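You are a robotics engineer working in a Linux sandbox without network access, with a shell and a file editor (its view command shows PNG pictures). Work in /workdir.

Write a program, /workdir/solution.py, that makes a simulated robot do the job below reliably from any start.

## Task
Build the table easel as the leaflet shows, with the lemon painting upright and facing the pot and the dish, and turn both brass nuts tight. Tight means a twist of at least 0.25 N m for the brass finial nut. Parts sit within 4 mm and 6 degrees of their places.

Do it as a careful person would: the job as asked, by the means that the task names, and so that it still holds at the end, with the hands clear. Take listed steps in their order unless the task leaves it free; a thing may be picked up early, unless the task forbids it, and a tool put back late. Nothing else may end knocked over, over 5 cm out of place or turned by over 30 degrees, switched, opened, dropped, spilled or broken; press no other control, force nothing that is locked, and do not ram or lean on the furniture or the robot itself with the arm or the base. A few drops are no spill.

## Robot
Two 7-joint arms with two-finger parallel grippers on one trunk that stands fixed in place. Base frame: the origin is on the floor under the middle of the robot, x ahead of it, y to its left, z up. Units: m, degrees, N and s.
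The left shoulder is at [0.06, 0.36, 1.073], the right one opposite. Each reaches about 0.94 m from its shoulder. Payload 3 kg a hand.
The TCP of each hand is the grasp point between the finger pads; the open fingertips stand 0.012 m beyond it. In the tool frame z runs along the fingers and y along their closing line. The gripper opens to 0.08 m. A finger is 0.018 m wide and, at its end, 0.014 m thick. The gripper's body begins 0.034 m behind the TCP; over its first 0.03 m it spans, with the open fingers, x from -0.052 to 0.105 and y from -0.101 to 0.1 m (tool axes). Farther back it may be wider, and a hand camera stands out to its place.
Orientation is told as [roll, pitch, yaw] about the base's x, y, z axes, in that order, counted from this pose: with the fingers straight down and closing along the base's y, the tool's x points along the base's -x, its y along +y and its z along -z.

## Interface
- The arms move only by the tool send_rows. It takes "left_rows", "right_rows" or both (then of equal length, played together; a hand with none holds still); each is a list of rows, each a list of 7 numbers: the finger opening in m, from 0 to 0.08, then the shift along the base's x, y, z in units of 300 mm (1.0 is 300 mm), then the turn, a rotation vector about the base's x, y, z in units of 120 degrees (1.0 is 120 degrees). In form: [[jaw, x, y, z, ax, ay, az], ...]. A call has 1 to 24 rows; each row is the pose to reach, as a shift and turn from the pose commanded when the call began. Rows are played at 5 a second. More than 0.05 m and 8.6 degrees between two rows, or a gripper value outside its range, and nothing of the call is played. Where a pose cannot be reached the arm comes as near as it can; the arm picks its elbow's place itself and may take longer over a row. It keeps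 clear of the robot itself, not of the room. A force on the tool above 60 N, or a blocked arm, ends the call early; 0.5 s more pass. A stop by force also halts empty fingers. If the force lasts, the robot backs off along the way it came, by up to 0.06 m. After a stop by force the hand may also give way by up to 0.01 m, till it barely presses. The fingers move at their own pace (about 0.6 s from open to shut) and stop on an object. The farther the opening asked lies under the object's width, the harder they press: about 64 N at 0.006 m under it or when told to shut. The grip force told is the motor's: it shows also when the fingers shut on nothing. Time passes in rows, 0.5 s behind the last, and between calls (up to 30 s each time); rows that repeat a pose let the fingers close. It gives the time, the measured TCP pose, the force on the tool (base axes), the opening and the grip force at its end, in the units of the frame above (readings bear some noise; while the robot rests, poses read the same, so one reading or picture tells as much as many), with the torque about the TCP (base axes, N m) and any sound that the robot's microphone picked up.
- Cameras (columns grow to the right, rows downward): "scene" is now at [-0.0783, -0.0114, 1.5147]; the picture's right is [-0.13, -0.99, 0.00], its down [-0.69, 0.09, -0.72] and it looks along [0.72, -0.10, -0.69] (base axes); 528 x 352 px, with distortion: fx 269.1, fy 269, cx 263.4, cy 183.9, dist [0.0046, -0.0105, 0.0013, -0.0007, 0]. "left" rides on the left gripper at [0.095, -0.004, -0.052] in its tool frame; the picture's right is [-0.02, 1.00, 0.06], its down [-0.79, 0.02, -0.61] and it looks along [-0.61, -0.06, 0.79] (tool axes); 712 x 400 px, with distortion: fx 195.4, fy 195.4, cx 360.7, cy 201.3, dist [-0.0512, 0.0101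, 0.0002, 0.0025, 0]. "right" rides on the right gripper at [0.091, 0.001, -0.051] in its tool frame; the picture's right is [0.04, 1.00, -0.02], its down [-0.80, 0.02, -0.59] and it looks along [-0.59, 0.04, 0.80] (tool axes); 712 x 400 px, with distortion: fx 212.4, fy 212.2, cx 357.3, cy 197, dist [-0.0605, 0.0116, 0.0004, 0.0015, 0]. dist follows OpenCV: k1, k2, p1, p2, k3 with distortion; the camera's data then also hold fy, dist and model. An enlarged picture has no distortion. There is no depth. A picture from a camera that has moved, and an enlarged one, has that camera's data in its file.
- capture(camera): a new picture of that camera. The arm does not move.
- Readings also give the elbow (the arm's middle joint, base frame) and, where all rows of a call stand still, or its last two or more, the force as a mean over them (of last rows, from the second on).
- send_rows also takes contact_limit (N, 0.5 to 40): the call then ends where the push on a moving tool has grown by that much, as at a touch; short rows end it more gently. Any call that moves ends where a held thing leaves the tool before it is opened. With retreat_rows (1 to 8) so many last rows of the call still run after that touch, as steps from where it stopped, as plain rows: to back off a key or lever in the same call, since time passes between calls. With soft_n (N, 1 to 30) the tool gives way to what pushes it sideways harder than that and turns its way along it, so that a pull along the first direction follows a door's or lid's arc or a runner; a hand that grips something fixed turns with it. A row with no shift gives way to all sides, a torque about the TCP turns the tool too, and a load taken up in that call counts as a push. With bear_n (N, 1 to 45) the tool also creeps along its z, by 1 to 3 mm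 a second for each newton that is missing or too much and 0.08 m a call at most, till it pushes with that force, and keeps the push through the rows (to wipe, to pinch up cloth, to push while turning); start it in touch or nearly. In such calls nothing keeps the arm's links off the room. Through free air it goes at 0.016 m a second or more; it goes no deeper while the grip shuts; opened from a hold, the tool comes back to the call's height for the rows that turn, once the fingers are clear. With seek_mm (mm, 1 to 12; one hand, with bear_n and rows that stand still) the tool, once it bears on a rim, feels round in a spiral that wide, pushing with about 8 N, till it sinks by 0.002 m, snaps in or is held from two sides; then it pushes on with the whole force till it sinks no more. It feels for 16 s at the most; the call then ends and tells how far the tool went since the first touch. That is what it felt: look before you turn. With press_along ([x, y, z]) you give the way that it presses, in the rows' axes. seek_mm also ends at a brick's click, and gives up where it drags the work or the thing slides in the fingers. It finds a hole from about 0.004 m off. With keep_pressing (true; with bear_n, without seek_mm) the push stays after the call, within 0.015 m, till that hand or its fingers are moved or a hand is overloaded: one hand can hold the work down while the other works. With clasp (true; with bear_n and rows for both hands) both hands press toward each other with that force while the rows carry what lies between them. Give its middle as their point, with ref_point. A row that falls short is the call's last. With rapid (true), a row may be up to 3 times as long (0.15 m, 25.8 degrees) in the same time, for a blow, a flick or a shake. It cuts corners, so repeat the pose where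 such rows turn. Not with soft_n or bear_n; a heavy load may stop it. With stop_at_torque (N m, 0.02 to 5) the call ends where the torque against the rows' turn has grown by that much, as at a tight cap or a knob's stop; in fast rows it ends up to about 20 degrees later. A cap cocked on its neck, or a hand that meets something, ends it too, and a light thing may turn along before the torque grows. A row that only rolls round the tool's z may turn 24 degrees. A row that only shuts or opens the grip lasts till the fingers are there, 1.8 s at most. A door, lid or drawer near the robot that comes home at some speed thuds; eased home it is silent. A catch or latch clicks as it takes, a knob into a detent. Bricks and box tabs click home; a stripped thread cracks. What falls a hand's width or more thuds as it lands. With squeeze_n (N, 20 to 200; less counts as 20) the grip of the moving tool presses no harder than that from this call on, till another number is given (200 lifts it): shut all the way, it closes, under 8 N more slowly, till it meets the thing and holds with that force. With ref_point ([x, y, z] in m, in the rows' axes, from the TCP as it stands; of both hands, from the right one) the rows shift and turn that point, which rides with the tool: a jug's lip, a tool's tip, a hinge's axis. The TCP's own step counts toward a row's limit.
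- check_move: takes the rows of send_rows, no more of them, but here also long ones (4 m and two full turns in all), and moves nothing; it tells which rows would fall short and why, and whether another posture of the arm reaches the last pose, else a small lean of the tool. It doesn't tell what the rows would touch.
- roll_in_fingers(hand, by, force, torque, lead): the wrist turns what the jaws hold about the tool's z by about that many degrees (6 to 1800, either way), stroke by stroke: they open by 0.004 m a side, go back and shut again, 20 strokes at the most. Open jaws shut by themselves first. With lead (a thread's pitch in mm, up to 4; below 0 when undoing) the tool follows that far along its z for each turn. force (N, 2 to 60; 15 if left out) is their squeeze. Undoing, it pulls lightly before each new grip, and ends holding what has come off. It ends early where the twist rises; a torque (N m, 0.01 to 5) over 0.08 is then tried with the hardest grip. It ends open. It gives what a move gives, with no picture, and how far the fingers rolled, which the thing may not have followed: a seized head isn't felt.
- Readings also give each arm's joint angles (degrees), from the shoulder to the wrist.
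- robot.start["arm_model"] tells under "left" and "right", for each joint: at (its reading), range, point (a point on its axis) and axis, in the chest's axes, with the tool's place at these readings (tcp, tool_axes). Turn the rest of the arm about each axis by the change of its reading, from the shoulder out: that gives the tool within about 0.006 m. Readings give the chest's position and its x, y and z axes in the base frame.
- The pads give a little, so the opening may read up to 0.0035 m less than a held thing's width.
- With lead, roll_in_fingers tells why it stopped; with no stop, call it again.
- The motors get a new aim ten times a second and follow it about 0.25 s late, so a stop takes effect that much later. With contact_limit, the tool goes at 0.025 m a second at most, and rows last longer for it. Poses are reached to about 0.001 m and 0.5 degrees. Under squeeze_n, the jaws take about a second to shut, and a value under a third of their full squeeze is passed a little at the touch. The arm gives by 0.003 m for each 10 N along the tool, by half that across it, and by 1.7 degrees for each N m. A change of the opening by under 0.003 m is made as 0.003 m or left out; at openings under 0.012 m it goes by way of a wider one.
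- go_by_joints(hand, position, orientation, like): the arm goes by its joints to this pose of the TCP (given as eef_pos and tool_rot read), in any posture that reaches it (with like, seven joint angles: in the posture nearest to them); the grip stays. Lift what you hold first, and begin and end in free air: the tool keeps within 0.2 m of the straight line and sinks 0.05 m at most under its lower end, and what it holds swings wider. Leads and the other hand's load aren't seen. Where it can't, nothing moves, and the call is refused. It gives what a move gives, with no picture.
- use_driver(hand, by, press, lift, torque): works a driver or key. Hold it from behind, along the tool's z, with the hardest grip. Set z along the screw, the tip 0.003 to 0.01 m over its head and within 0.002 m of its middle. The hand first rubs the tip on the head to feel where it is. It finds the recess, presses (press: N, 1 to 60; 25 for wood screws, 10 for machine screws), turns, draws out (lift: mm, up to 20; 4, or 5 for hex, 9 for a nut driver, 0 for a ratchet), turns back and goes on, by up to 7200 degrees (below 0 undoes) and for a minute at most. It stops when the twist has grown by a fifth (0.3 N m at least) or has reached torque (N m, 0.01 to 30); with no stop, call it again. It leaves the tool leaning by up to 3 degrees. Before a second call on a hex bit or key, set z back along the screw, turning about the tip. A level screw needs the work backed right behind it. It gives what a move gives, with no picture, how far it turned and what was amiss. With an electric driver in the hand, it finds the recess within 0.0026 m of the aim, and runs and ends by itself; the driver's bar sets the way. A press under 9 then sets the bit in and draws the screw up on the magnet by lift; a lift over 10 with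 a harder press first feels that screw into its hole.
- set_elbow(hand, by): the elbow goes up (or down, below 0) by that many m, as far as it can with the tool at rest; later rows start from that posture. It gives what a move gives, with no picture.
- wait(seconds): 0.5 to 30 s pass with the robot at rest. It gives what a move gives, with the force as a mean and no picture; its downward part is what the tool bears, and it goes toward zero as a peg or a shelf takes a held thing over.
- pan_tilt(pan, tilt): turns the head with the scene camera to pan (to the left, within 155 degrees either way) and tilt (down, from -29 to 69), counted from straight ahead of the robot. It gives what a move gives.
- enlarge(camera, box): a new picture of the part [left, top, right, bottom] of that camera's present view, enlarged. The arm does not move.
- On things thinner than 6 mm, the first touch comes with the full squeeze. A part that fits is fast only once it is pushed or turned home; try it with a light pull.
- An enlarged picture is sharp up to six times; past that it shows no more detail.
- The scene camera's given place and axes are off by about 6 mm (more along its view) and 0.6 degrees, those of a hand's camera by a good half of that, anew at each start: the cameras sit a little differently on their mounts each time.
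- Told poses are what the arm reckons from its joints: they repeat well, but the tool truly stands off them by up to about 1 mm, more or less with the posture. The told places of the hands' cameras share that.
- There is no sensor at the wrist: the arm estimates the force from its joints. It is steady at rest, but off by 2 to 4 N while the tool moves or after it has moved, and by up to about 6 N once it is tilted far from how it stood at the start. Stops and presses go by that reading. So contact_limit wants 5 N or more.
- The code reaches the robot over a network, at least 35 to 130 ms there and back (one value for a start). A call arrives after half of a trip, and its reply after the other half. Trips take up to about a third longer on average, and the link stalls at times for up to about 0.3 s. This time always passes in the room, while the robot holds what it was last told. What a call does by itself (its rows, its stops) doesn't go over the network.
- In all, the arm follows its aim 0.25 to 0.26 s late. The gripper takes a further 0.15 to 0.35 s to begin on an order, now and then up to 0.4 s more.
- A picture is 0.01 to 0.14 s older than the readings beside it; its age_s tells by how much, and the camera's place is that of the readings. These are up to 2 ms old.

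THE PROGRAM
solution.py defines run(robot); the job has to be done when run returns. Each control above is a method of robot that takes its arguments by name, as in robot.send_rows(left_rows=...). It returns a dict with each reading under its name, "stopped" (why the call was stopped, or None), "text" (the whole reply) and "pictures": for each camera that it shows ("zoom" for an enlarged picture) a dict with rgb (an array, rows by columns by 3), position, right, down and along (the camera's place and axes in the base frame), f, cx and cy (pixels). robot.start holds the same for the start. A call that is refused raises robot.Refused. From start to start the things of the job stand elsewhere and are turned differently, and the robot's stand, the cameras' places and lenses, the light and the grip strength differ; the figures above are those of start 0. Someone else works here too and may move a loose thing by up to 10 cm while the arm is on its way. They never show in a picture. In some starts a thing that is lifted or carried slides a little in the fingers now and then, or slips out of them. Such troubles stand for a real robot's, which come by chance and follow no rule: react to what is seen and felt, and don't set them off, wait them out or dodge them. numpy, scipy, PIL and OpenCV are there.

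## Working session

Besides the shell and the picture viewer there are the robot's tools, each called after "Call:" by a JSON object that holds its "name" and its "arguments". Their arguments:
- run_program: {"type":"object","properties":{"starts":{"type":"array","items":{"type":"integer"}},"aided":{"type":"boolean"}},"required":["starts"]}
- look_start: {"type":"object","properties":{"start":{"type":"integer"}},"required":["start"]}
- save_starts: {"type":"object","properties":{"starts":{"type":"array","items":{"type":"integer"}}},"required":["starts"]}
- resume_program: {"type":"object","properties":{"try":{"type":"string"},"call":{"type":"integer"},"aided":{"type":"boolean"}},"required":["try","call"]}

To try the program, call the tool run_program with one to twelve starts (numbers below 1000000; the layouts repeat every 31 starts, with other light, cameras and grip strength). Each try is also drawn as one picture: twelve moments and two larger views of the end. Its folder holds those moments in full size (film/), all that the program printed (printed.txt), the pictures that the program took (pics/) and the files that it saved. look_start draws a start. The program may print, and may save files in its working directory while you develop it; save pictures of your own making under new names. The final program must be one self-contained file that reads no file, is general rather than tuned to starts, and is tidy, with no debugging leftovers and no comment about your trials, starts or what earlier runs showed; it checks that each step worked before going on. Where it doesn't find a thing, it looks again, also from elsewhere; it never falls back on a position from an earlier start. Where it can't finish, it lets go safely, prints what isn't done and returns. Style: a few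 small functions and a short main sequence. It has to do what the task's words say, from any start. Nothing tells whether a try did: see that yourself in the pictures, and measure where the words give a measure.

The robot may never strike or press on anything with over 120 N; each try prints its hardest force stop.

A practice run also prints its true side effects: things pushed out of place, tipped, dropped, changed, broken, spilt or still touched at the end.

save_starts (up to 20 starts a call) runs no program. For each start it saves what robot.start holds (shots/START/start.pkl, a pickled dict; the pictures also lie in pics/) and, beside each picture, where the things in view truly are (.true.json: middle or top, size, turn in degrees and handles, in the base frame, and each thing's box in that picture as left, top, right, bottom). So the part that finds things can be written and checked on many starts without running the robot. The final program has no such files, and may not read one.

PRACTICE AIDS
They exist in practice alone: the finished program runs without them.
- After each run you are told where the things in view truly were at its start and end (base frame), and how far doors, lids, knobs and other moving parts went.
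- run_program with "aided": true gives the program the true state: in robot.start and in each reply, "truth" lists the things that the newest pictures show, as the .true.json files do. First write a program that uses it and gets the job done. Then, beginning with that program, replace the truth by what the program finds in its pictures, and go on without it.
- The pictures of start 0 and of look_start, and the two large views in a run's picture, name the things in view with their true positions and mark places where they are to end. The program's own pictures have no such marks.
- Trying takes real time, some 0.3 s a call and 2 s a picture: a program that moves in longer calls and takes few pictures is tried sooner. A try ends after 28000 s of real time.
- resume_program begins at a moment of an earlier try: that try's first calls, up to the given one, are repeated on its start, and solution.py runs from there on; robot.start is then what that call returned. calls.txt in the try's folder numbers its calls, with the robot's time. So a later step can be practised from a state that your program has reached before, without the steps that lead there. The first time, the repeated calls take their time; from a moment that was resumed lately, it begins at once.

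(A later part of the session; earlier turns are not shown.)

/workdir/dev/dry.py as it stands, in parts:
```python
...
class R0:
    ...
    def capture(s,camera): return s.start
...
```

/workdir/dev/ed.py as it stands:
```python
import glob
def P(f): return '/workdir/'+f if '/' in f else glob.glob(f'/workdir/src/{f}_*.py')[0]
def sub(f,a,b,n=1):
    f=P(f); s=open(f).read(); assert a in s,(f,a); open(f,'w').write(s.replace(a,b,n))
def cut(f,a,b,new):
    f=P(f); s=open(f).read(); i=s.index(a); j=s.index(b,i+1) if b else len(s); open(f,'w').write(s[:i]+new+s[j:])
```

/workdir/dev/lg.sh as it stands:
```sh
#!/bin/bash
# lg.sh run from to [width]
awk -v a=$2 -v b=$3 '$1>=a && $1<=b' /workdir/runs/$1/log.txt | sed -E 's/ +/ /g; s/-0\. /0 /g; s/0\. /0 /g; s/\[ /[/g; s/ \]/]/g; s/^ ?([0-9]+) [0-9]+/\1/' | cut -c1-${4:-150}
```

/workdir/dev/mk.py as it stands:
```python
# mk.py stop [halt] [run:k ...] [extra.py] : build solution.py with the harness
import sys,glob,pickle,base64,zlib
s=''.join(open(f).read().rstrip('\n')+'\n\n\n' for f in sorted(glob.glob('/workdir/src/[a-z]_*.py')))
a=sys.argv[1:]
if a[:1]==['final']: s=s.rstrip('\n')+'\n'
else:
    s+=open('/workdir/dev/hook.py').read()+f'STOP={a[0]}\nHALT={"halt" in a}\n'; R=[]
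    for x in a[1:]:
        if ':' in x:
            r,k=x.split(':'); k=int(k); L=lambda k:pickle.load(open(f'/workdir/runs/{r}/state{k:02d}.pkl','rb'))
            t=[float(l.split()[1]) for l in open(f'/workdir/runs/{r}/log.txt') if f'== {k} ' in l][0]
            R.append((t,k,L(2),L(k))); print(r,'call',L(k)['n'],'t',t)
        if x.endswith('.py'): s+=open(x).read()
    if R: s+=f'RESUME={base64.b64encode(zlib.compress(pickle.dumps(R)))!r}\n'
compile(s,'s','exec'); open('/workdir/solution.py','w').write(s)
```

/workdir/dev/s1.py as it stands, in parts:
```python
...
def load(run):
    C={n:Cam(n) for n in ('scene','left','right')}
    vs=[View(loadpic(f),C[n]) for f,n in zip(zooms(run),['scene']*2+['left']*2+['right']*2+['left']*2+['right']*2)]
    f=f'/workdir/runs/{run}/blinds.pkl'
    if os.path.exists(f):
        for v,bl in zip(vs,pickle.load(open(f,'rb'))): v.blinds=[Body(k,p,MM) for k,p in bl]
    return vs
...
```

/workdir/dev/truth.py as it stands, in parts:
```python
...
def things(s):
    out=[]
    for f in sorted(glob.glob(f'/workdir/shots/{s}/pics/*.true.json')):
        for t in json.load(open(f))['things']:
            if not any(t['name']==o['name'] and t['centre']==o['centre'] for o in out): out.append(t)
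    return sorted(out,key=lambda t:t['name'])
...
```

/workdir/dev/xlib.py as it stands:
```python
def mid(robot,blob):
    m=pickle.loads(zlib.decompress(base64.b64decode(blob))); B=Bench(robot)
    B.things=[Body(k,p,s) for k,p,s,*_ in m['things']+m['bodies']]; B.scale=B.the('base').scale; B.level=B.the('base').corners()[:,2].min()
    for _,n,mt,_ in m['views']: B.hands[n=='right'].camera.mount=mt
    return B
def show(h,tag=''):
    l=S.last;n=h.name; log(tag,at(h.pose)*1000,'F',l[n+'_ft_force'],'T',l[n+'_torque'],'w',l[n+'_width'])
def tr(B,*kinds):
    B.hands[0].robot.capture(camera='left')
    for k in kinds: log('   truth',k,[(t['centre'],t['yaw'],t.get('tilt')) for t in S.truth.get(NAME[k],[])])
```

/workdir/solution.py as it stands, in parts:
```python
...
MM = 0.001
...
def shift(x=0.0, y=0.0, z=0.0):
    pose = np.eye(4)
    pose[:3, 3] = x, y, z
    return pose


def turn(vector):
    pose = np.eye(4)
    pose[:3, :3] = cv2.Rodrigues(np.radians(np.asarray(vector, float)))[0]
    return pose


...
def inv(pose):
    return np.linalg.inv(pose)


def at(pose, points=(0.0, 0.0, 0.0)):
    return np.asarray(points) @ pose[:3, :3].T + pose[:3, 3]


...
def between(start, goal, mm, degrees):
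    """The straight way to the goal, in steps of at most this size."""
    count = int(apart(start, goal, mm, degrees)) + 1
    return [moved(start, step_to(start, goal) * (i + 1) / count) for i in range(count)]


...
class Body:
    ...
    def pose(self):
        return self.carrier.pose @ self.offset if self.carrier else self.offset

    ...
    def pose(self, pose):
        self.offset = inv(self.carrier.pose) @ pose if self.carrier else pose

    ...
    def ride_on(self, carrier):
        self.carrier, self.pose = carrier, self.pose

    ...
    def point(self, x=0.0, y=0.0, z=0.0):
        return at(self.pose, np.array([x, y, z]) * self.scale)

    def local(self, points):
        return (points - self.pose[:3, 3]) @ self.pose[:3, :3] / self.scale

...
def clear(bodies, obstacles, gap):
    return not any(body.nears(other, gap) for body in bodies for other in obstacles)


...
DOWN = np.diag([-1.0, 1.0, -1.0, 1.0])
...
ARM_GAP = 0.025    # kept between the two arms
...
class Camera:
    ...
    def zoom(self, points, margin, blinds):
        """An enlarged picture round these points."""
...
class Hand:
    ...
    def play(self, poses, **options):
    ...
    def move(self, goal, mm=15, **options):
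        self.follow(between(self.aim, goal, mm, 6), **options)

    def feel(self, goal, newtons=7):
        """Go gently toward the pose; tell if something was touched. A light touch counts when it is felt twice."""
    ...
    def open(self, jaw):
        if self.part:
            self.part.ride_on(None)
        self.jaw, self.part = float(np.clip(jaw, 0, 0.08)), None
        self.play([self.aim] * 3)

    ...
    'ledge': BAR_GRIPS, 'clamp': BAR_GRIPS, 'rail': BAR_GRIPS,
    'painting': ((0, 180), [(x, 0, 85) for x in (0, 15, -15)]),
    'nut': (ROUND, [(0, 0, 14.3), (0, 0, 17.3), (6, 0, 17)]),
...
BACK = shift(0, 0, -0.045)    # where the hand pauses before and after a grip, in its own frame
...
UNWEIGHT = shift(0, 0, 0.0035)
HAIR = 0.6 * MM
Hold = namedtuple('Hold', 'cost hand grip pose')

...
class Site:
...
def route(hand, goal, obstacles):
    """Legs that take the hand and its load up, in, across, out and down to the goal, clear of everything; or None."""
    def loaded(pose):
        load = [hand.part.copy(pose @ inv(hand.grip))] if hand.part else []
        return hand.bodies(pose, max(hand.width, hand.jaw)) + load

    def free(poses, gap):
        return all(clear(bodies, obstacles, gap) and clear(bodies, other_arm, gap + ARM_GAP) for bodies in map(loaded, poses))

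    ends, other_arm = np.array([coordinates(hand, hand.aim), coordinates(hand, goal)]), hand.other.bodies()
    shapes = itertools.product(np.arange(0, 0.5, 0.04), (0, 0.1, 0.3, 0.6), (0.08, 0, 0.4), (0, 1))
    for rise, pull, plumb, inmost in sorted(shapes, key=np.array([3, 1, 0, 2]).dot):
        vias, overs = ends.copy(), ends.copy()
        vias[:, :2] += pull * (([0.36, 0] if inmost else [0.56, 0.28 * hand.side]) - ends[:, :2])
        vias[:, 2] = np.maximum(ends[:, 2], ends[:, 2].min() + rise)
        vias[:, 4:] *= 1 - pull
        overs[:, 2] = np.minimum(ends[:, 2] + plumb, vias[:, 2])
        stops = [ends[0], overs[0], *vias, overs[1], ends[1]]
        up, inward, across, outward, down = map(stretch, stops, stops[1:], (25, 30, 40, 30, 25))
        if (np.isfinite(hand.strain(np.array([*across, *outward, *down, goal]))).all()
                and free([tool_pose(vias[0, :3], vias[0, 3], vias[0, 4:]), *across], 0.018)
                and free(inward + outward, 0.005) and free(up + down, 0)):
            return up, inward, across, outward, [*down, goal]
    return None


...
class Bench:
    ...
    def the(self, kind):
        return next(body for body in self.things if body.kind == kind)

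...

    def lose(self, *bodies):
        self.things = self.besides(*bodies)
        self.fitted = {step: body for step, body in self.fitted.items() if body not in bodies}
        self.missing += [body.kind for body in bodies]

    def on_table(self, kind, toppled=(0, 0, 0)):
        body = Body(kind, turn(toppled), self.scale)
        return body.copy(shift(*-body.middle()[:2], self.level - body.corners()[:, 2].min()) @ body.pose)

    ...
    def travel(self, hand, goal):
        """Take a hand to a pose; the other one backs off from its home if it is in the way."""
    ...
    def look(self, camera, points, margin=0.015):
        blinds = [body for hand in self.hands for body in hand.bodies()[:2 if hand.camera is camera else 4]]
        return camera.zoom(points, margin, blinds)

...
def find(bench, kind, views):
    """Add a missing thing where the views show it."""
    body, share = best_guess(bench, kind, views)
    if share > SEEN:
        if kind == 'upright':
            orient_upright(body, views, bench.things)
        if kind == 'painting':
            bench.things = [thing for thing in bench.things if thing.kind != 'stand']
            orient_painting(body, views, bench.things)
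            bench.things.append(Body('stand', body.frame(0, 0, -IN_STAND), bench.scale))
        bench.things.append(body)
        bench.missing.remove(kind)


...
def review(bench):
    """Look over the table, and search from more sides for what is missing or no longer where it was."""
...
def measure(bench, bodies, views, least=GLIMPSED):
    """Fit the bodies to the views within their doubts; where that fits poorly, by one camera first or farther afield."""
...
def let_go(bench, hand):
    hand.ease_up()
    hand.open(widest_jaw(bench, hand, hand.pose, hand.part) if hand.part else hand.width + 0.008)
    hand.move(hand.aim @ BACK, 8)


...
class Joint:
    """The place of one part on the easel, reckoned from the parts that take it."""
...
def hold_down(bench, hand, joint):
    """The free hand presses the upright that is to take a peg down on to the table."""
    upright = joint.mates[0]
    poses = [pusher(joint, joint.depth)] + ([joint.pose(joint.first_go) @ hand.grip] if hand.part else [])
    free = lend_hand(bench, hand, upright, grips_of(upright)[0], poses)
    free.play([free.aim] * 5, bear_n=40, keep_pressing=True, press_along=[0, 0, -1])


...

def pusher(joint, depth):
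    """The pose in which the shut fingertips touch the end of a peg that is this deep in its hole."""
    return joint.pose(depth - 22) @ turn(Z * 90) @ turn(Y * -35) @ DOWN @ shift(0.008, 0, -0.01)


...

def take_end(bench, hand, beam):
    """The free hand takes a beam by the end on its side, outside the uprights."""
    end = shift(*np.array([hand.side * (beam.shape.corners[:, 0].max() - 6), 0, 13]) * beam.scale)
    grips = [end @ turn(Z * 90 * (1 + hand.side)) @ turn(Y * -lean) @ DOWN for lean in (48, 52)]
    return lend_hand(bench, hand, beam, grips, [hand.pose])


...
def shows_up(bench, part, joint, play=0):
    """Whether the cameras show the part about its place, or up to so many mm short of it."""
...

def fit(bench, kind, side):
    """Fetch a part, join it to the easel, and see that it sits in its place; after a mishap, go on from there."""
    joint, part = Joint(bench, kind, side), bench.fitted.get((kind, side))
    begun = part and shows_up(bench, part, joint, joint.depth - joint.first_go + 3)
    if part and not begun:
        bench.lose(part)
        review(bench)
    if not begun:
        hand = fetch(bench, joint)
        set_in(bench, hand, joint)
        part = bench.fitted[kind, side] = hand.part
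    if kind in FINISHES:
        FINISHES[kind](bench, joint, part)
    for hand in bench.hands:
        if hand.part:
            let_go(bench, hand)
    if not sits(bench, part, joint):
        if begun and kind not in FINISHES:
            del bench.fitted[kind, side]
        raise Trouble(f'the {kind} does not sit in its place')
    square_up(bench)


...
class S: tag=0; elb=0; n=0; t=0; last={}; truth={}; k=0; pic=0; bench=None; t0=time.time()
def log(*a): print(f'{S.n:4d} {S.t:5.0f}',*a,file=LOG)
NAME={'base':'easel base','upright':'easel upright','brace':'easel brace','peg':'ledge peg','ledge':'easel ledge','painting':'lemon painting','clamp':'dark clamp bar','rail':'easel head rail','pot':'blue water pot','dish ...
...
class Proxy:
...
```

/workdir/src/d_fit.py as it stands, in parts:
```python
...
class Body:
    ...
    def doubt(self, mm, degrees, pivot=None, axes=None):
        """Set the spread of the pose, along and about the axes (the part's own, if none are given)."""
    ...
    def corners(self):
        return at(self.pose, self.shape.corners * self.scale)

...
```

```bash
cd /workdir && grep -n "== 11" runs/047_start185/log.txt; awk '/== 11/{p=1} p' runs/047_start185/log.txt | sed -E 's/ +/ /g' | cut -c1-200 | head -40; dev/lg.sh 047_start186 600 800 150 | head -70
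```

```text
160: 736  1094 == 11 fit painting 0 real 1210 cpu 82
 736 1094 == 11 fit painting 0 real 1210 cpu 82
 750 1114 meas | pai [-1. -0.5 0. 0. 0. 0.1] a99T[-0.5 0.8 0.1]t0
 752 1121 feel left False short [-0.2 -0.2 0.1] F [0.9, -1.9, 1.1]
 753 1122 grip left painting 6.7/7.7 [ 0.2 -0.2 84.9] [85.6 0.1 -0. 0. ] 55.0
 769 1145 meas | pai [-0. -2. -7.2 -2.2 0.5 -0.2] a89,0T[-0.5 -0.8 3.3]t1
 770 1146 > send_rows heard: thud | stopped in row 4 (left hand): the held thing left the tool
 770 1146 !! TROUBLE the painting slipped in the fingers ['move', 'follow', 'play', 'note']
 770 1146 free_hands
 810 1190 review took 10 new [] missing ['painting']
 810 1190 !! TROUBLE no painting is to be seen ['attempt', 'fit', 'fetch', 'within_reach']
 810 1190 free_hands
 840 1222 review took 10 new [] missing ['painting']
 840 1222 !! TROUBLE no painting is to be seen ['attempt', 'fit', 'fetch', 'within_reach']
 840 1222 free_hands
 870 1255 review took 10 new [] missing ['painting']
 870 1255 !! TROUBLE no painting is to be seen ['attempt', 'fit', 'fetch', 'within_reach']
 870 1255 == 12 free_hands real 1364 cpu 103
 900 1288 review took 10 new [] missing ['painting']
 900 1288 free_hands
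 900 1288 END elb 0.3769 real 1395 cpu 110
601 meas | peg [0 2.1 0 0 0 -0.5] a73T[-0.5 2. 0.6]t0
603 feel right False short [-0.1 -0.1 -0.4] F [-0.1, -0.5, 0.5]
604 feel right True short [-0.1 -0.1 -7.7] F [0.0, -0.4, 0.4]
605 grip right peg 44.9/45.6 [-0.2 2.2 9.7] [120.9 0.1 -0.1 0] 52.0
610 meas | peg [-0.8 -4.6 3.8 -2.8 0 0] a82,0T[-0.9 -1.7 3.7]t0
613 feel right True short [-0.4 0.1 -18.8] F [0.7, -0.8, 1.8]
625 meas | peg [-2. 1.9 0 0 0 0.3] a90T[-2.6 -0.1 0.8]t0
627 feel left False short [0 -0.3 0.3] F [-1.4, -0.7, 1.4]
628 feel left True short [0.4 -0.1 -6.5] F [-1.6, -0.7, 1.4]
629 grip left peg 17.5/18.4 [0 -15.4 11.4] [0.4 0.3 -29.9 0] 51.7
644 meas | peg [2.1 1.6 -0.4 -0.2 0 0.3] a58,85T[0 2.3 0.6]t0
647 meas | bas [0.5 0.3 -0.4 0 0 0] a93,94T[-0.2 1.3 -0.1]t0 | peg [-0.3 -1.1 0.4 0.1 0 0.2] a88,88T[-0.2 0.8 0.8]t0
647 meas | upr [0 -0.1 0.1 0 0 0] a100,86T[-0.4 0.9 0.6]t0
654 feel right False short [-0.2 0.8 -0.1] F [-1.0, 0.7, -0.5]
655 grip right upright 14.9/14.9 [0.7 9.4 179.9] [165.2 3.9 14.5 0] 51.7
658 meas | bas [-0.7 0.2 -0.3 0 0 -0.1] a95,75T[-0.9 1.5 -0.1]t0 | peg [-0.3 -0.8 0.4 -0.1 -0.2 0] a76,22T[0.5 1. 0.2]t0
658 meas | upr [0 0 -0.1 -0.1 0.6 0.1] a83,80T[-2.1 1.5 -0.6]t1
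660 line [-0.2 -0.3 -0.2]
661 > send_rows the left tool went since the first touch: [0.006, -0.0027, -0.0007] | stopped in row 3 (left hand): it sank and bears again, or is hel
662 feel left False short [7. -1.7 0.8] F [-23.1, 8.4, 2.4]
663 advance peg from [1.5 9.2 -1.3 0 -2.2 0.8] to 19 got 11.3
669 feel left True short [25.4 -4.8 9.1] F [-3.0, -0.1, -0.6]
677 meas | bas [1.6 -0.3 -0.1 0 0 0.4] a65,85T[-1.3 1.2 0.1]t0 | peg [-9.6 4.5 1.5 -1.1 -1.3 3.5] a63,5T[0.8 2.5 2.5]t4
677 meas | upr [0 -0.2 0 0 0 0] a80,81T[-1. 0.8 0.7]t0
677 SITS peg [-2.3 -11.9 1.8 1.6 -0.8 3.2]
697 meas | bas [-0.3 0.1 -0.3 0 0 0.2] a93,88T[-0.9 0.3 -0.1]t0 | peg [-12.6 4.9 0.5 -1. 2.8 -1.6] a93,90T[-0.1 1.1 1.1]t4
697 meas | upr [-0.1 0.2 0.1 0 0 0] a86,93T[-0.4 0.4 0.6]t0
697 SITS peg [-1.3 -13.1 0.8 -2.5 -1.6 -1.7]
697 !! TROUBLE the peg does not sit in its place ['<module>', 'run', 'attempt', 'fit']
697 free_hands
701 meas | bas [-0.2 0.2 -0.4 0 0 0.2] a87,87T[-0.9 0.5 -0.2]t0 | peg [-4.3 2.7 0.9 -0.9 1.8 -1.8] a90,92T[-0.3 1.1 1.6]t4
701 meas | upr [-0.1 0.2 0.1 0 0 0] a88,92T[-0.4 0.5 0.5]t0
701 SITS peg [-1.2 -13.3 1.3 -1.5 -1.3 -1.9]
714 feel right False short [-0.1 0.1 -0.1] F [-0.7, -0.4, 0.2]
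715 grip right upright 14.9/14.9 [0.1 9.1 180.1] [166. 2.6 9.8 0] 51.7
720 feel left True short [23.4 -3.6 11.7] F [-4.1, 0.4, -1.9]
728 meas | bas [6.1 -3.6 -0.5 0 0 -0.3] a85,81T[-0.8 0.9 -0.3]t0 | peg [-4.3 -1. 1.3 -1.3 -0.9 1.7] a72,0T[0 0.9 2.1]t3
728 meas | upr [-0.4 0.2 0.5 0 0 0.4] a85,69T[-1. 0.9 0.8]t0
728 SITS peg [-0.2 -10 1.4 1.2 -1.1 1.7]
749 meas | bas [-0.6 0.1 -0.3 0 0 0.3] a93,86T[-0.3 0.4 -0.1]t0 | peg [-10.9 2.9 0 -0.6 2.1 0.6] a93,86T[-1.1 0.5 1.1]t3
749 meas | upr [-0.2 0.2 0.1 0 0 0] a89,94T[0 0.4 0.6]t0
749 SITS peg [0 -11.2 0.8 -1.9 -1.1 0.7]
749 !! TROUBLE the peg does not sit in its place ['<module>', 'run', 'attempt', 'fit']
749 free_hands
753 meas | bas [-0.1 0.4 -0.2 0 0 0.2] a86,87T[-0.1 0.7 0]t0 | peg [-2.5 1.1 0.6 -0.4 1.8 0.7] a94,88T[-1. 0.8 1.3]t3
753 meas | upr [-0.1 0.2 0.1 0 0 0] a87,93T[0.2 0.7 0.6]t0
753 SITS peg [0.1 -11.2 0.8 -1.6 -0.9 0.5]
766 feel right False short [0 0.4 0.2] F [-1.9, 0.4, 3.0]
767 grip right upright 14.9/14.9 [0.3 9.1 179.8] [165.7 2.5 9.9 0] 52.1
772 feel left True short [21.8 -2.9 11.9] F [-5.5, 0.3, -1.7]
780 meas | bas [4.8 -2.7 0.2 0 0 -0.6] a79,77T[-2.3 2. 0.4]t0 | peg [-4.6 -1.1 0.3 0.7 1.3 1.] a80,64T[-1.7 1. 1.]t2
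780 meas | upr [0 -0.1 0 0 0 0.1] a90,92T[-2.7 1.7 1.]t0
780 SITS peg [0.4 -9. 0.2 -1.4 0.3 1.6]
800 meas | bas [-0.1 0.2 -0.3 0 0 0.3] a84,84T[-0.2 0.7 0]t0 | peg [-10 3.1 0.8 0.5 1.1 1.1] a94,87T[-0.8 0.7 1.4]t2
800 meas | upr [-0.2 0.2 0.1 0 0 0] a85,89T[-0.5 0.7 0.7]t0
800 SITS peg [0 -10.4 0.9 -1.2 0.2 0.9]
800 !! TROUBLE the peg does not sit in its place ['<module>', 'run', 'attempt', 'fit']
800 == 10 free_hands real 1259 cpu 81
```

```bash
cd /workdir/dev && python - <<'E'
from ed import *
cut('g','    def free(poses, gap):','    ends, other_arm','''    def free(poses, least, growth=0.0):
        gaps = [min(least + growth * np.linalg.norm(ends[:, :2] - at(pose)[:2], axis=1).min(), WIDE) for pose in poses]
        return all(clear(bodies, obstacles, gap) and clear(bodies, other_arm, gap + ARM_GAP)
                   for bodies, gap in zip(map(loaded, poses), gaps))

''')
sub('g','*across], 0.018)','*across], WIDE)')
sub('g','free(inward + outward, 0.005)','free(inward + outward, 0.005, 0.12)')
sub('g','HAIR = 0.6 * MM\n','HAIR, WIDE = 0.6 * MM, 18 * MM    # the gaps kept beside the fingers, and on the way across the table\n')
sub('g',"[(x, 0, 85) for x in (0, 15, -15)]","[(x, 0, z) for z in (73, 79, 85) for x in (0, 15, -15)]")
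sub('j','''    joint, part = Joint(bench, kind, side), bench.fitted.get((kind, side))
    begun = part and shows_up(bench, part, joint, joint.depth - joint.first_go + 3)
    if part and not begun:
        bench.lose(part)
        review(bench)
    if not begun:
''','''    joint = Joint(bench, kind, side)
    part = begun = entered(bench, joint)
    if not begun:
''')
sub('j','def fit(bench, kind, side):','''def entered(bench, joint):
    """The part that is in the joint already, from an earlier go or because it slipped into it; or None."""
    step = joint.kind, joint.side
    if step not in bench.fitted and joint.kind in bench.missing:
        bench.fitted[step] = bench.add(bench.on_table(joint.kind))
    part = bench.fitted.get(step)
    if part and not shows_up(bench, part, joint, joint.depth - joint.first_go + 3):
        bench.lose(part)
        review(bench)
    return bench.fitted.get(step)


def fit(bench, kind, side):''')
sub('h','''    def lose(self, *bodies):''','''    def add(self, body):
        self.things.append(body)
        self.missing.remove(body.kind)
        return body

    def lose(self, *bodies):''')
sub('h','''        bench.things.append(body)
        bench.missing.remove(kind)
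''','''        bench.add(body)
''')
E
cat > /tmp/mkx.py <<'E'
import pickle,zlib,base64,sys
m=pickle.load(open('/workdir/runs/047_start186/m0658b.pkl','rb')); m.pop('truth')
blob=base64.b64encode(zlib.compress(pickle.dumps(m)))
print(f'''
def run(robot):
    R=Proxy(robot); B=mid(R,{blob!r}); base=B.the('base')
    for b in B.things:
        if b.kind=='upright': B.fitted['upright',int(np.sign(base.local(b.point())[0]))]=b
    j=Joint(B,'peg',1); h=j.hands[0]; B.hands[1].jaw=0
    peg=min((b for b in B.things if b.kind=='peg'),key=lambda b:np.linalg.norm(b.point()-at(h.pose)))
    h.part=peg; h.span=h.width; peg.ride_on(h)
    def st(tag):
        R.capture(camera='right'); T=S.truth
        p=min(T[NAME['peg']],key=lambda t:np.linalg.norm(at(h.pose)-t['centre'])); u=min(T[NAME['upright']],key=lambda t:np.linalg.norm(at(h.pose)-t['centre']))
        Rm=j.pose()[:3,:3]
        log(tag,'tcp',at(inv(j.pose()),at(h.pose))*1e3,'F',np.array(h.force)@Rm,'peg-upr',(np.array(p['centre'])-u['centre'])@Rm*1e3,p.get('tilt'),p['yaw']-u['yaw'],'upr',at(inv(j.pose()),u['centre'])*1e3,u.get('tilt'))
    st('held'); let_go(B,h); st('free')
    P=lambda d: j.pose(d-22,(0,0,{sys.argv[2]})) @ turn(Z*90) @ turn(Y*-{sys.argv[1]}) @ DOWN @ shift(0.008,0,-0.01)
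    h.open(0); h.move(P(0)@BACK); h.move(P(0),8); h.move(P(8),4); st('at8')
    cv2.imwrite('x_a.png',B.hands[1].camera.zoom(at(h.pose),.03,()).rgb[:,:,::-1].clip(0,255).astype(np.uint8))
    for d in range(11,50,3):
        h.play(between(h.aim,P(d),2,2)+[P(d)]*2); st(d)
        if np.linalg.norm(h.force)>34: break
''')
E
python mk.py 99; (cat xlib.py; python /tmp/mkx.py 35 0) >> ../solution.py
```

```text
(no output)
```

Call:
{"name": "resume_program", "arguments": {"try": "047_start186", "call": 662, "aided": true}}

```text
start 186: the program ran to its end; ended at 974 s after 38 calls; force stops 0; side effects: easel post is still touched; easel peg is still touched; picture: runs/048_start186/film.png
truly, at the start (base frame, m): easel base middle [0.781, -0.079, 0.754], turned -114.0 degrees; easel upright middle [0.887, -0.3, 0.848], turned 57.0 degrees; easel brace middle [0.841, -0.27, 0.784], turned -123.0 degrees; ledge peg middle [0.591, -0.129, 0.745], turned -94.0 degrees; easel upright middle [0.858, -0.344, 0.848], turned 57.0 degrees; easel brace middle [0.812, -0.314, 0.784], turned -123.0 degrees; ledge peg middle [0.537, -0.359, 0.745], turned -154.0 degrees; easel ledge middle [0.815, 0.162, 0.749], turned -16.0 degrees; lemon painting middle [0.662, 0.169, 0.787], turned 48.0 degrees; dark clamp bar middle [0.797, 0.069, 0.749], turned -32.0 degrees; easel head rail middle [0.781, 0.276, 0.748], turned -20.0 degrees; blue water pot middle [0.702, -0.323, 0.76], turned 7.0 degrees; white paint dish middle [0.76, -0.418, 0.75], turned -19.0 degrees; brass finial nut middle [0.699, -0.442, 0.748], turned -61.0 degrees; brass finial nut middle [0.657, -0.199, 0.748], turned -44.0 degrees; slotted block middle [0.662, 0.169, 0.751],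 turned -132.0 degrees
truly, at the end (base frame, m): easel base middle [0.644, -0.022, 0.754], turned -104.0 degrees; easel upright middle [0.652, -0.097, 0.849], turned -104.0 degrees; easel brace middle [0.683, -0.104, 0.78], turned -104.0 degrees; ledge peg middle [0.646, -0.095, 0.815], turned -104.0 degrees; easel upright middle [0.683, 0.041, 0.848], turned 76.0 degrees; easel brace middle [0.716, 0.033, 0.78], turned -104.0 degrees; ledge peg middle [0.659, 0.047, 0.812], turned -104.0 degrees; easel ledge middle [0.815, 0.162, 0.749], turned -16.0 degrees; lemon painting middle [0.662, 0.169, 0.787], turned 48.0 degrees; dark clamp bar middle [0.797, 0.069, 0.749], turned -32.0 degrees; easel head rail middle [0.781, 0.276, 0.748], turned -20.0 degrees; blue water pot middle [0.702, -0.323, 0.76], turned 7.0 degrees; white paint dish middle [0.76, -0.418, 0.75], turned -19.0 degrees; brass finial nut middle [0.699, -0.442, 0.748], turned -61.0 degrees; brass finial nut middle [0.541, -0.22, 0.748], turned -42.0 degrees; slotted block middle [0.662, 0.169, 0.751], turned -132.0 degrees
```

```bash
cd /workdir && dev/lg.sh 048_start186 0 999 170; sed -n '660,664p' runs/047_start186/calls.txt
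```

```text
5 held tcp [-0.4 -5.6 8.8] F [-0.3 -22.4 2.3] peg-upr [0.1 -23.8 -35.] 2 -1.0 upr [0.4 35.9 33.6] 1
8 free tcp [-2. -19.9 48.6] F [-0.2 -1.4 -1.2] peg-upr [-1.1 -23.1 -35.] 2 -1.0 upr [0.4 35.9 33.6] 1
13 at8 tcp [0.7 -24.5 1.7] F [0.7 -17.6 0] peg-upr [-0.2 -22.8 -35.] 2 -1.0 upr [0.4 35.9 33.6] 1
16 11 tcp [0.9 -23.2 1.4] F [1.2 -22.4 -0.5] peg-upr [-0.2 -22.8 -35.] 3 0.0 upr [0.2 36.8 33.6] 2
18 14 tcp [2.4 -22.7 0.8] F [0.7 -26.6 -0.5] peg-upr [-0.2 -22.8 -35.] 3 1.0 upr [0.2 36.8 33.6] 2
20 17 tcp [2. -18.6 1.5] F [1.8 -25.1 -0.1] peg-upr [-0.2 -18.7 -34.] 2 0.0 upr [0.2 36.8 33.6] 2
22 20 tcp [2. -16.1 1.6] F [1.5 -24.9 -0.7] peg-upr [0.2 -16.5 -34.] 1 0.0 upr [0.2 36.8 33.6] 2
24 23 tcp [1.2 -12.1 1.7] F [1.7 -23.4 -0.5] peg-upr [0.2 -12.4 -34.] 1 0.0 upr [0.2 36.8 33.6] 2
26 26 tcp [1.2 -9.4 2.2] F [1.7 -24.4 -0.4] peg-upr [0.4 -9.2 -34.] 1 0.0 upr [0.2 36.8 33.6] 2
28 29 tcp [1.2 -7.1 1.6] F [1.6 -23.9 -1.] peg-upr [-0.1 -7.3 -34.] 2 0.0 upr [0.2 36.8 33.6] 2
30 32 tcp [0.5 -1.1 -1.3] F [2.1 -15.9 -5.7] peg-upr [-0.4 -6.3 -34.] 3 0.0 upr [-0.3 38.8 33.6] 1
32 35 tcp [0.6 -0.8 -1.5] F [0.6 -21.6 -5.8] peg-upr [0.6 -6.1 -34.] 3 0.0 upr [-0.3 38.8 33.6] 1
34 38 tcp [0.6 -0.5 -1.6] F [0.5 -28.2 -4.4] peg-upr [0.3 -5.1 -34.] 3 0.0 upr [-0.3 38.8 33.6] 1
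36 41 tcp [0.7 2.3 -5.5] F [2.7 -26.9 -12.4] peg-upr [0.6 -6.1 -34.] 3 0.0 upr [-0.6 39.7 33.6] 1
38 44 tcp [0.6 3.9 -6.] F [0.7 -32.2 -12.4] peg-upr [-0.4 -6.3 -34.] 3 0.0 upr [0.1 41. 33.6] 1
660 936.5 s send_rows
661 951.5 s send_rows
662 953.1 s send_rows
663 954.0 s send_rows
664 955.6 s send_rows
```

View /workdir/runs/048_start186/x_a.png

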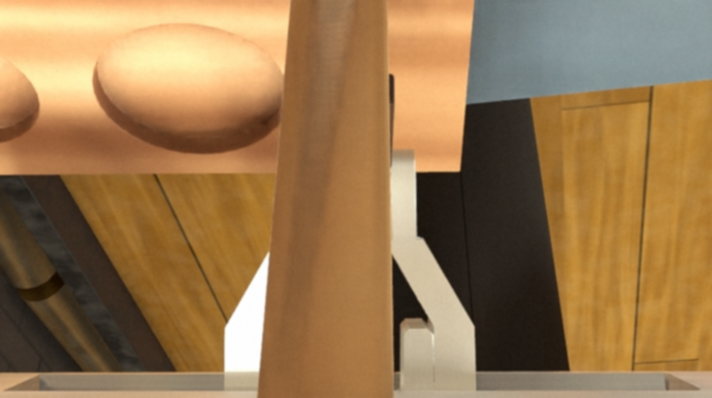

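```bash
cd /workdir/dev && cat > /tmp/mkx.py <<'E'
import pickle,zlib,base64,sys
m=pickle.load(open(f'/workdir/runs/{sys.argv[1]}.pkl','rb')); m.pop('truth')
blob=base64.b64encode(zlib.compress(pickle.dumps(m)))
print(f'''
def run(robot):
    R=Proxy(robot); B=mid(R,{blob!r}); base=B.the('base')
    for b in B.things:
        if b.kind=='upright': B.fitted['upright',int(np.sign(base.local(b.point())[0]))]=b
    j=Joint(B,'peg',{sys.argv[2]}); h=j.hands[0]; h.other.jaw=0
    peg=min((b for b in B.things if b.kind=='peg'),key=lambda b:np.linalg.norm(b.point()-at(h.pose)))
    h.part=peg; h.span=h.width; peg.ride_on(h)
    def st(*tag):
        R.capture(camera='right'); T=S.truth
        p=min(T[NAME['peg']],key=lambda t:np.linalg.norm(at(h.pose)-t['centre'])); u=min(T[NAME['upright']],key=lambda t:np.linalg.norm(at(h.pose)-t['centre']))
        Rm=j.pose()[:3,:3]
        log(*tag,'tcp',at(inv(j.pose()),at(h.pose))*1e3,'F',np.array(h.force)@Rm,'peg-upr',(np.array(p['centre'])-u['centre'])@Rm*1e3,p.get('tilt'),'upr',at(inv(j.pose()),u['centre'])*1e3)
    let_go(B,h); st('free')
    P=lambda d,l,z: j.pose(d-22,(0,0,z)) @ turn(Z*90) @ turn(Y*-l) @ DOWN @ shift(0.008,0,-0.01)
    h.open(0); h.move(P(0,35,2)@BACK); h.move(P(0,35,2),8); st('before')
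    h.feel(P(49,35,2),30); st('pushed'); h.move(P(15,35,2),4)
    for l in (35,45):
      for z in (-1,0,1,2,3,4,5,6):
        h.move(P(18,l,z),4); h.play(between(h.aim,P(35,l,z),2,2)+[P(35,l,z)]*2); st(l,z); h.move(P(18,l,z),4)
''')
E
python mk.py 99; (cat xlib.py; python /tmp/mkx.py 047_start186/m0658b 1) >> ../solution.py
```

```text
(no output)
```

Call:
{"name": "resume_program", "arguments": {"try": "047_start186", "call": 662, "aided": true}}

```text
start 186: the program ran to its end; ended at 1039 s after 78 calls; force stops 0; side effects: easel post is still touched; picture: runs/049_start186/film.png
truly, at the start (base frame, m): easel base middle [0.781, -0.079, 0.754], turned -114.0 degrees; easel upright middle [0.887, -0.3, 0.848], turned 57.0 degrees; easel brace middle [0.841, -0.27, 0.784], turned -123.0 degrees; ledge peg middle [0.591, -0.129, 0.745], turned -94.0 degrees; easel upright middle [0.858, -0.344, 0.848], turned 57.0 degrees; easel brace middle [0.812, -0.314, 0.784], turned -123.0 degrees; ledge peg middle [0.537, -0.359, 0.745], turned -154.0 degrees; easel ledge middle [0.815, 0.162, 0.749], turned -16.0 degrees; lemon painting middle [0.662, 0.169, 0.787], turned 48.0 degrees; dark clamp bar middle [0.797, 0.069, 0.749], turned -32.0 degrees; easel head rail middle [0.781, 0.276, 0.748], turned -20.0 degrees; blue water pot middle [0.702, -0.323, 0.76], turned 7.0 degrees; white paint dish middle [0.76, -0.418, 0.75], turned -19.0 degrees; brass finial nut middle [0.699, -0.442, 0.748], turned -61.0 degrees; brass finial nut middle [0.657, -0.199, 0.748], turned -44.0 degrees; slotted block middle [0.662, 0.169, 0.751], turned -132.0 degrees
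truly, at the end (base frame, m): easel base middle [0.641, -0.022, 0.754], turned -104.0 degrees; easel upright middle [0.648, -0.095, 0.849], turned -104.0 degrees; easel brace middle [0.68, -0.104, 0.78], turned -104.0 degrees; ledge peg middle [0.643, -0.094, 0.815], turned -104.0 degrees; easel upright middle [0.681, 0.041, 0.848], turned 76.0 degrees; easel brace middle [0.714, 0.032, 0.78], turned -104.0 degrees; ledge peg middle [0.657, 0.047, 0.812], turned -104.0 degrees; easel ledge middle [0.815, 0.162, 0.749], turned -16.0 degrees; lemon painting middle [0.662, 0.169, 0.787], turned 48.0 degrees; dark clamp bar middle [0.797, 0.069, 0.749], turned -32.0 degrees; easel head rail middle [0.781, 0.276, 0.748], turned -20.0 degrees; blue water pot middle [0.702, -0.323, 0.76], turned 7.0 degrees; white paint dish middle [0.76, -0.418, 0.75], turned -19.0 degrees; brass finial nut middle [0.699, -0.442, 0.748], turned -61.0 degrees; brass finial nut middle [0.541, -0.22, 0.748], turned -42.0 degrees; slotted block middle [0.662, 0.169, 0.751], turned -132.0 degrees
```

```bash
cd /workdir && dev/lg.sh 049_start186 0 999 170; grep -B6 -m1 "advance peg" runs/047_start186/log.txt | cut -c1-100
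```

```text
7 free tcp [-2.4 -19.8 49.2] F [-0.3 -1.4 -1.3] peg-upr [-1.1 -23.1 -35.] 2 upr [0.4 35.9 33.6]
11 before tcp [-0.7 -25.8 5.6] F [1. -1.5 1.6] peg-upr [-1.1 -23.1 -35.] 2 upr [0.4 35.9 33.6]
12 feel left True short [19.9 -1.9 3.2] F [-3.4, 0.1, -0.4]
13 pushed tcp [3.3 -6.6 2.3] F [0.8 -3.3 -0.4] peg-upr [-0.4 -6.3 -34.] 1 upr [0.2 36.8 33.6]
17 35 -1 tcp [0.8 -3.9 -0.5] F [2.3 -10.5 -3.8] peg-upr [-0.4 -6.3 -34.] 4 upr [0.2 36.8 33.6]
21 35 0 tcp [0.2 -4.2 0.1] F [0.9 -12.6 -3.6] peg-upr [-0.4 -6.3 -34.] 4 upr [0.2 36.8 33.6]
25 35 1 tcp [1.5 -6.2 3.9] F [0.5 -18.9 1.9] peg-upr [0.6 -6.1 -34.] 3 upr [0.2 36.8 33.6]
29 35 2 tcp [1.8 -6.1 4.3] F [0.2 -17.6 1.8] peg-upr [-0.4 -6.3 -34.] 3 upr [0.2 36.8 33.6]
33 35 3 tcp [1.4 -6. 5.7] F [0.5 -15.5 0.8] peg-upr [0.6 -6.1 -34.] 3 upr [0.2 36.8 33.6]
37 35 4 tcp [1.1 -5.9 6.6] F [0.7 -15.6 0.9] peg-upr [0.6 -6.1 -34.] 3 upr [0.2 36.8 33.6]
41 35 5 tcp [2. -5.8 6.5] F [-0.5 -17.6 1.1] peg-upr [0.6 -6.1 -34.] 3 upr [0.2 36.8 33.6]
45 35 6 tcp [0.8 -1.6 11.1] F [0 -6.9 1.7] peg-upr [-0.4 -6.3 -34.] 0 upr [0.2 36.8 33.6]
49 45 -1 tcp [0 -3.2 -3.2] F [1.3 -11.3 -4.1] peg-upr [-0.4 -6.3 -34.] 3 upr [-0.1 37.8 33.6]
53 45 0 tcp [1.4 -6.4 0.6] F [0.8 -17.8 1.8] peg-upr [-0.4 -6.3 -34.] 3 upr [-0.1 37.8 33.6]
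57 45 1 tcp [1.7 -6.5 1.8] F [0.9 -17.9 0.2] peg-upr [-0.4 -6.3 -34.] 3 upr [-0.1 37.8 33.6]
61 45 2 tcp [2. -6.3 2.3] F [-0.2 -18.5 2.9] peg-upr [-0.4 -6.3 -34.] 3 upr [-0.1 37.8 33.6]
65 45 3 tcp [1.2 -6.5 3.3] F [0.1 -18.8 1.3] peg-upr [-0.4 -6.3 -34.] 3 upr [-0.1 37.8 33.6]
69 45 4 tcp [2. -6. 4.4] F [-0.5 -19.4 0.2] peg-upr [-0.4 -6.3 -34.] 3 upr [-0.1 37.8 33.6]
73 45 5 tcp [0.6 -3.5 7.8] F [0.2 -12.5 4.3] peg-upr [0.3 -5.1 -34.] 0 upr [-0.8 36.6 33.6]
77 45 6 tcp [0.1 -2.6 8.6] F [-0.4 -9.1 3.1] peg-upr [0.3 -5.1 -34.] 1 upr [-0.8 36.6 33.6]
 505   697  grip left upright 14.9/14.9 [  0.4   0.1 185.8] [-194.6    1.3    4.7   -0. ] 52.2
 508   698   meas | bas [-0.3 -1.9 -0.4  0.   0.  -0. ] a82,42T[ 0.1 -0.6 -0.2]t0 | peg [-0.1  0.1  
 508   698   meas | upr [ 0.  -0.  -0.   0.1  0.7  0. ] a74,31T[-0.1 -0.5 -0.6]t1
 510   702   line [-0.1  0.3  0. ]
 511   717    > send_rows the right tool went since the first touch: [0.0052, -0.0028, -0.0018] | st
 512   719   feel right True short [ 7.5 -2.9 -0.2] F [1.2, 1.3, -0.8]
 512   719  advance peg from [-0.1  8.6 -1.7  0.2 -1.   0.8] to 19 got 10.4
```

```bash
cd /workdir/dev && python mk.py 99; (cat xlib.py; python /tmp/mkx.py 047_start186/m0508b -1 | sed "s/camera='right'/camera='scene'/; s/for l in (35,45)/for l in (35,)/") >> ../solution.py; ./lg.sh 047_start186 512 530
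```

```text
512 feel right True short [7.5 -2.9 -0.2] F [1.2, 1.3, -0.8]
512 advance peg from [-0.1 8.6 -1.7 0.2 -1. 0.8] to 19 got 10.4
518 feel right True short [20.7 -10.4 -0.1] F [-4.7, 1.0, 1.7]
526 meas | bas [0 0.3 -0.6 0 0 -0.3] a82,54T[-0.9 -0.4 -0.4]t0 | peg [0.4 0.1 -0.6 -0.6 0.2 -0.4] a83,44T[0.7 -0.9 0.4]t4
526 meas | upr [-0.1 0.1 -0.1 0 0 0.1] a87,30T[0 -0.1 0.2]t0
526 SITS peg [0 1. 0.4 0 -0.7 -0.2]
526 == 9 fit peg 1 real 822 cpu 52
```

Call:
{"name": "resume_program", "arguments": {"try": "047_start186", "call": 511, "aided": true}}

```text
start 186: the program ran to its end; ended at 773 s after 46 calls; force stops 0; side effects: easel post is still touched; picture: runs/050_start186/film.png
truly, at the start (base frame, m): easel base middle [0.781, -0.079, 0.754], turned -114.0 degrees; easel upright middle [0.887, -0.3, 0.848], turned 57.0 degrees; easel brace middle [0.841, -0.27, 0.784], turned -123.0 degrees; ledge peg middle [0.591, -0.129, 0.745], turned -94.0 degrees; easel upright middle [0.858, -0.344, 0.848], turned 57.0 degrees; easel brace middle [0.812, -0.314, 0.784], turned -123.0 degrees; ledge peg middle [0.537, -0.359, 0.745], turned -154.0 degrees; easel ledge middle [0.815, 0.162, 0.749], turned -16.0 degrees; lemon painting middle [0.662, 0.169, 0.787], turned 48.0 degrees; dark clamp bar middle [0.797, 0.069, 0.749], turned -32.0 degrees; easel head rail middle [0.781, 0.276, 0.748], turned -20.0 degrees; blue water pot middle [0.702, -0.323, 0.76], turned 7.0 degrees; white paint dish middle [0.76, -0.418, 0.75], turned -19.0 degrees; brass finial nut middle [0.699, -0.442, 0.748], turned -61.0 degrees; brass finial nut middle [0.657, -0.199, 0.748], turned -44.0 degrees; slotted block middle [0.662, 0.169, 0.751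], turned -132.0 degrees
truly, at the end (base frame, m): easel base middle [0.64, -0.022, 0.754], turned -105.0 degrees; easel upright middle [0.645, -0.096, 0.848], turned -103.0 degrees; easel brace middle [0.677, -0.104, 0.78], turned -105.0 degrees; ledge peg middle [0.597, -0.282, 0.745], turned -60.0 degrees; easel upright middle [0.682, 0.04, 0.849], turned 75.0 degrees; easel brace middle [0.713, 0.031, 0.78], turned -105.0 degrees; ledge peg middle [0.657, 0.046, 0.805], turned -104.0 degrees; easel ledge middle [0.815, 0.162, 0.749], turned -16.0 degrees; lemon painting middle [0.662, 0.169, 0.787], turned 48.0 degrees; dark clamp bar middle [0.797, 0.069, 0.749], turned -32.0 degrees; easel head rail middle [0.781, 0.276, 0.748], turned -20.0 degrees; blue water pot middle [0.702, -0.323, 0.76], turned 7.0 degrees; white paint dish middle [0.76, -0.418, 0.75], turned -19.0 degrees; brass finial nut middle [0.699, -0.442, 0.748], turned -61.0 degrees; brass finial nut middle [0.541, -0.22, 0.748], turned -42.0 degrees; slotted block middle [0.662, 0.169, 0.751], turned -132.0 degrees
```

```bash
cd /workdir && dev/lg.sh 050_start186 0 999 170
```

```text
7 free tcp [-1.4 -35.5 43.] F [0.8 0.8 1.8] peg-upr [0.2 -24.7 -36.] 6 upr [-0.8 34.6 33.7]
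11 before tcp [0 -33.2 5.4] F [0.4 -0.9 1.1] peg-upr [0.2 -24.7 -36.] 6 upr [-0.8 34.6 33.7]
12 feel right True short [4.6 -5.7 -10.2] F [-2.4, -1.3, 4.7]
13 pushed tcp [-4.4 7.3 15.7] F [1.9 -2. 4.7] peg-upr [0.2 -24.7 -37.] 9 upr [-0.8 34.6 33.7]
17 35 -1 tcp [-4.4 -6.4 10.9] F [2.2 -11.3 19.3] peg-upr [0.5 -25.7 -39.] 14 upr [-0.8 34.6 33.7]
21 35 0 tcp [-3.6 -5.7 8.5] F [0.1 -11.6 14.5] peg-upr [0.5 -25.7 -40] 19 upr [-0.8 34.6 33.7]
25 35 1 tcp [-0.6 -1.1 4.5] F [0.1 -0.3 3.] peg-upr [0.5 -25.7 -44.] 30 upr [-0.8 34.6 33.7]
29 35 2 tcp [0.1 -0.5 4.5] F [1.7 1.2 1.5] peg-upr [1.5 -25.5 -44.] 31 upr [-0.8 34.6 33.7]
33 35 3 tcp [-0.5 -0.6 5.3] F [1.8 0.6 2.2] peg-upr [0.5 -25.7 -44.] 31 upr [-0.8 34.6 33.7]
37 35 4 tcp [-0.1 -0.4 6.1] F [0.4 -0.6 2.2] peg-upr [0.7 -26.7 -44.] 31 upr [-1.1 35.6 33.7]
41 35 5 tcp [0.2 -0.3 7.] F [1. 0.2 -0.1] peg-upr [0.5 -25.7 -44.] 31 upr [-0.8 34.6 33.7]
45 35 6 tcp [0.1 -0.6 7.9] F [0.4 0.5 0.3] peg-upr [0.5 -25.7 -44.] 31 upr [-0.8 34.6 33.7]
```

```bash
cd /workdir/dev && grep -n "def doubt" -A10 ../src/d_fit.py; grep -n "def entered\|WIDE =" ../src/*; python - <<'E'
from ed import *
cut('j','def pusher(joint, depth):','def take_end','''def pusher(joint, depth, sag=0):
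    """The pose in which the shut fingertips touch the end of a peg that is this deep in its hole."""
    return joint.pose(depth - 22, 1.6 * Z + sag) @ turn(Z * 90) @ turn(Y * -35) @ DOWN @ shift(0.008, 0, -0.01)


def push_home(bench, joint, peg):
    """Let go of a peg that has entered its hole, see how it hangs, and push it in; harder if it has stuck."""
    hand = joint.hands[0]
    newtons = 30 if hand.part is peg else 40
    if hand.part is peg:
        let_go(bench, hand)
    else:
        bench.travel(hand, pusher(joint, 0) @ BACK)
        hold_down(bench, hand, joint)
    measure(bench, [peg.doubt(1, [3, 1, 2], peg.point(0, 20))], [bench.look(hand.camera, peg.corners())])
    start = pusher(joint, 0, at(inv(joint.pose()), peg.point(0, -22)) * [1, 0, 1] / joint.scale)
    hand.open(0)
    hand.move(start @ BACK)
    hand.move(start, 8)
    hand.feel(pusher(joint, joint.depth + 0.75 * newtons), newtons)
    hand.move(start, 4)
    hand.move(start @ BACK)


''')
E
cat > /tmp/mkx.py <<'E'
import pickle,zlib,base64,sys
m=pickle.load(open(f'/workdir/runs/{sys.argv[1]}.pkl','rb')); m.pop('truth')
blob=base64.b64encode(zlib.compress(pickle.dumps(m)))
print(f'''
def run(robot):
    R=Proxy(robot); B=mid(R,{blob!r}); base=B.the('base'); S.bench=B
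    for b in B.things:
        if b.kind=='upright': B.fitted['upright',int(np.sign(base.local(b.point())[0]))]=b
    j=Joint(B,'peg',{sys.argv[2]}); h=j.hands[0]; h.other.jaw=0
    for c in (h.camera,h.other.camera): c.spread=np.diag(np.repeat([0.3*MM,0.2],3))
    peg=min((b for b in B.things if b.kind=='peg'),key=lambda b:np.linalg.norm(b.point()-at(h.pose)))
    peg.pose=h.pose@inv(np.array({[p.tolist() for p in m['hands']]})[B.hands.index(h)])@peg.pose
    h.part=peg; h.span=h.width; peg.ride_on(h)
    def st(*tag):
        R.capture(camera='scene'); T=S.truth
        p=min(T[NAME['peg']],key=lambda t:np.linalg.norm(at(h.pose)-t['centre'])); u=min(T[NAME['upright']],key=lambda t:np.linalg.norm(at(h.pose)-t['centre']))
        Rm=j.pose()[:3,:3]
        log(*tag,'tcp',at(inv(j.pose()),at(h.pose))*1e3,'F',np.array(h.force)@Rm,'peg-upr',(np.array(p['centre'])-u['centre'])@Rm*1e3,p.get('tilt'),'upr',at(inv(j.pose()),u['centre'])*1e3,'head',at(inv(j.pose()),peg.point(0,-22))*1e3)
    f=h.feel
    def feel(*a): st('before'); f(*a); st('after')
    h.feel=feel
    push_home(B,j,peg)
''')
E
python mk.py 99; (cat xlib.py; python /tmp/mkx.py 047_start186/m0508b -1) >> ../solution.py
```

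```text
30:    def doubt(self, mm, degrees, pivot=None, axes=None):
31-        """Set the spread of the pose, along and about the axes (the part's own, if none are given)."""
32-        axes = (self.pose if axes is None else axes)[:3, :3]
33-        self.pivot = at(self.pose) if pivot is None else pivot
34-        self.spread = np.zeros((6, 6))
35-        self.spread[:3, :3] = axes * np.asarray(mm) * MM
36-        self.spread[3:, 3:] = axes * np.asarray(degrees)
37-        return self
38-
39-    def frame(self, x=0.0, y=0.0, z=0.0):
40-        """The pose of a point of the model."""
../src/g_plan.py:22:HAIR, WIDE = 0.6 * MM, 18 * MM    # the gaps kept beside the fingers, and on the way across the table
../src/j_joint.py:367:def entered(bench, joint):
```

Call:
{"name": "resume_program", "arguments": {"try": "047_start186", "call": 511, "aided": true}}

```text
start 186: the program ran to its end; ended at 734 s after 15 calls; force stops 0; side effects: easel post is still touched; picture: runs/051_start186/film.png
truly, at the start (base frame, m): easel base middle [0.781, -0.079, 0.754], turned -114.0 degrees; easel upright middle [0.887, -0.3, 0.848], turned 57.0 degrees; easel brace middle [0.841, -0.27, 0.784], turned -123.0 degrees; ledge peg middle [0.591, -0.129, 0.745], turned -94.0 degrees; easel upright middle [0.858, -0.344, 0.848], turned 57.0 degrees; easel brace middle [0.812, -0.314, 0.784], turned -123.0 degrees; ledge peg middle [0.537, -0.359, 0.745], turned -154.0 degrees; easel ledge middle [0.815, 0.162, 0.749], turned -16.0 degrees; lemon painting middle [0.662, 0.169, 0.787], turned 48.0 degrees; dark clamp bar middle [0.797, 0.069, 0.749], turned -32.0 degrees; easel head rail middle [0.781, 0.276, 0.748], turned -20.0 degrees; blue water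 pot middle [0.702, -0.323, 0.76], turned 7.0 degrees; white paint dish middle [0.76, -0.418, 0.75], turned -19.0 degrees; brass finial nut middle [0.699, -0.442, 0.748], turned -61.0 degrees; brass finial nut middle [0.657, -0.199, 0.748], turned -44.0 degrees; slotted block middle [0.662, 0.169, 0.751], turned -132.0 degrees
truly, at the end (base frame, m): easel base middle [0.644, -0.022, 0.754], turned -106.0 degrees; easel upright middle [0.648, -0.097, 0.848], turned -106.0 degrees; easel brace middle [0.68, -0.106, 0.78], turned -106.0 degrees; ledge peg middle [0.597, -0.282, 0.745], turned -60.0 degrees; easel upright middle [0.686, 0.039, 0.848], turned 76.0 degrees; easel brace middle [0.719, 0.03, 0.78], turned -106.0 degrees; ledge peg middle [0.671, 0.043, 0.815], turned -107.0 degrees; easel ledge middle [0.815, 0.162, 0.749], turned -16.0 degrees; lemon painting middle [0.662, 0.169, 0.787], turned 48.0 degrees; dark clamp bar middle [0.797, 0.069, 0.749], turned -32.0 degrees; easel head rail middle [0.781, 0.276, 0.748], turned -20.0 degrees; blue water pot middle [0.702, -0.323, 0.76], turned 7.0 degrees; white paint dish middle [0.76, -0.418, 0.75], turned -19.0 degrees; brass finial nut middle [0.699, -0.442, 0.748], turned -61.0 degrees; brass finial nut middle [0.541, -0.22, 0.748], turned -42.0 degrees; slotted block middle [0.662, 0.169, 0.751], turned -132.0 degrees
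```

```bash
cd /workdir && r=$(ls runs | tail -1); echo $r; dev/lg.sh $r 0 999 190; ls runs/$r
```

```text
051_start186
7 meas | peg [-2.9 0.9 1.6 -2.7 -4.8 0.9] a88T[-1.9 1.9 1.2]t6
11 before tcp [-1.6 -33.1 2.] F [0.3 -0.8 1.5] peg-upr [0.2 -24.7 -36.] 6 upr [-0.8 34.6 33.7] head [-1.8 -15.1 -3.2]
12 feel right True short [21.4 -9. 8.3] F [-1.4, -0.5, 1.4]
13 after tcp [-3.3 -9.8 -3.2] F [0.8 -1.2 1.4] peg-upr [-0.3 -14.6 -33.] 6 upr [-0.9 38.8 32.7] head [-1.8 -15.1 -3.2]
arm.pkl
calls.txt
film
film.png
log.txt
m0007.jpg
m0007.pkl
pics
printed.txt
solution.py
```

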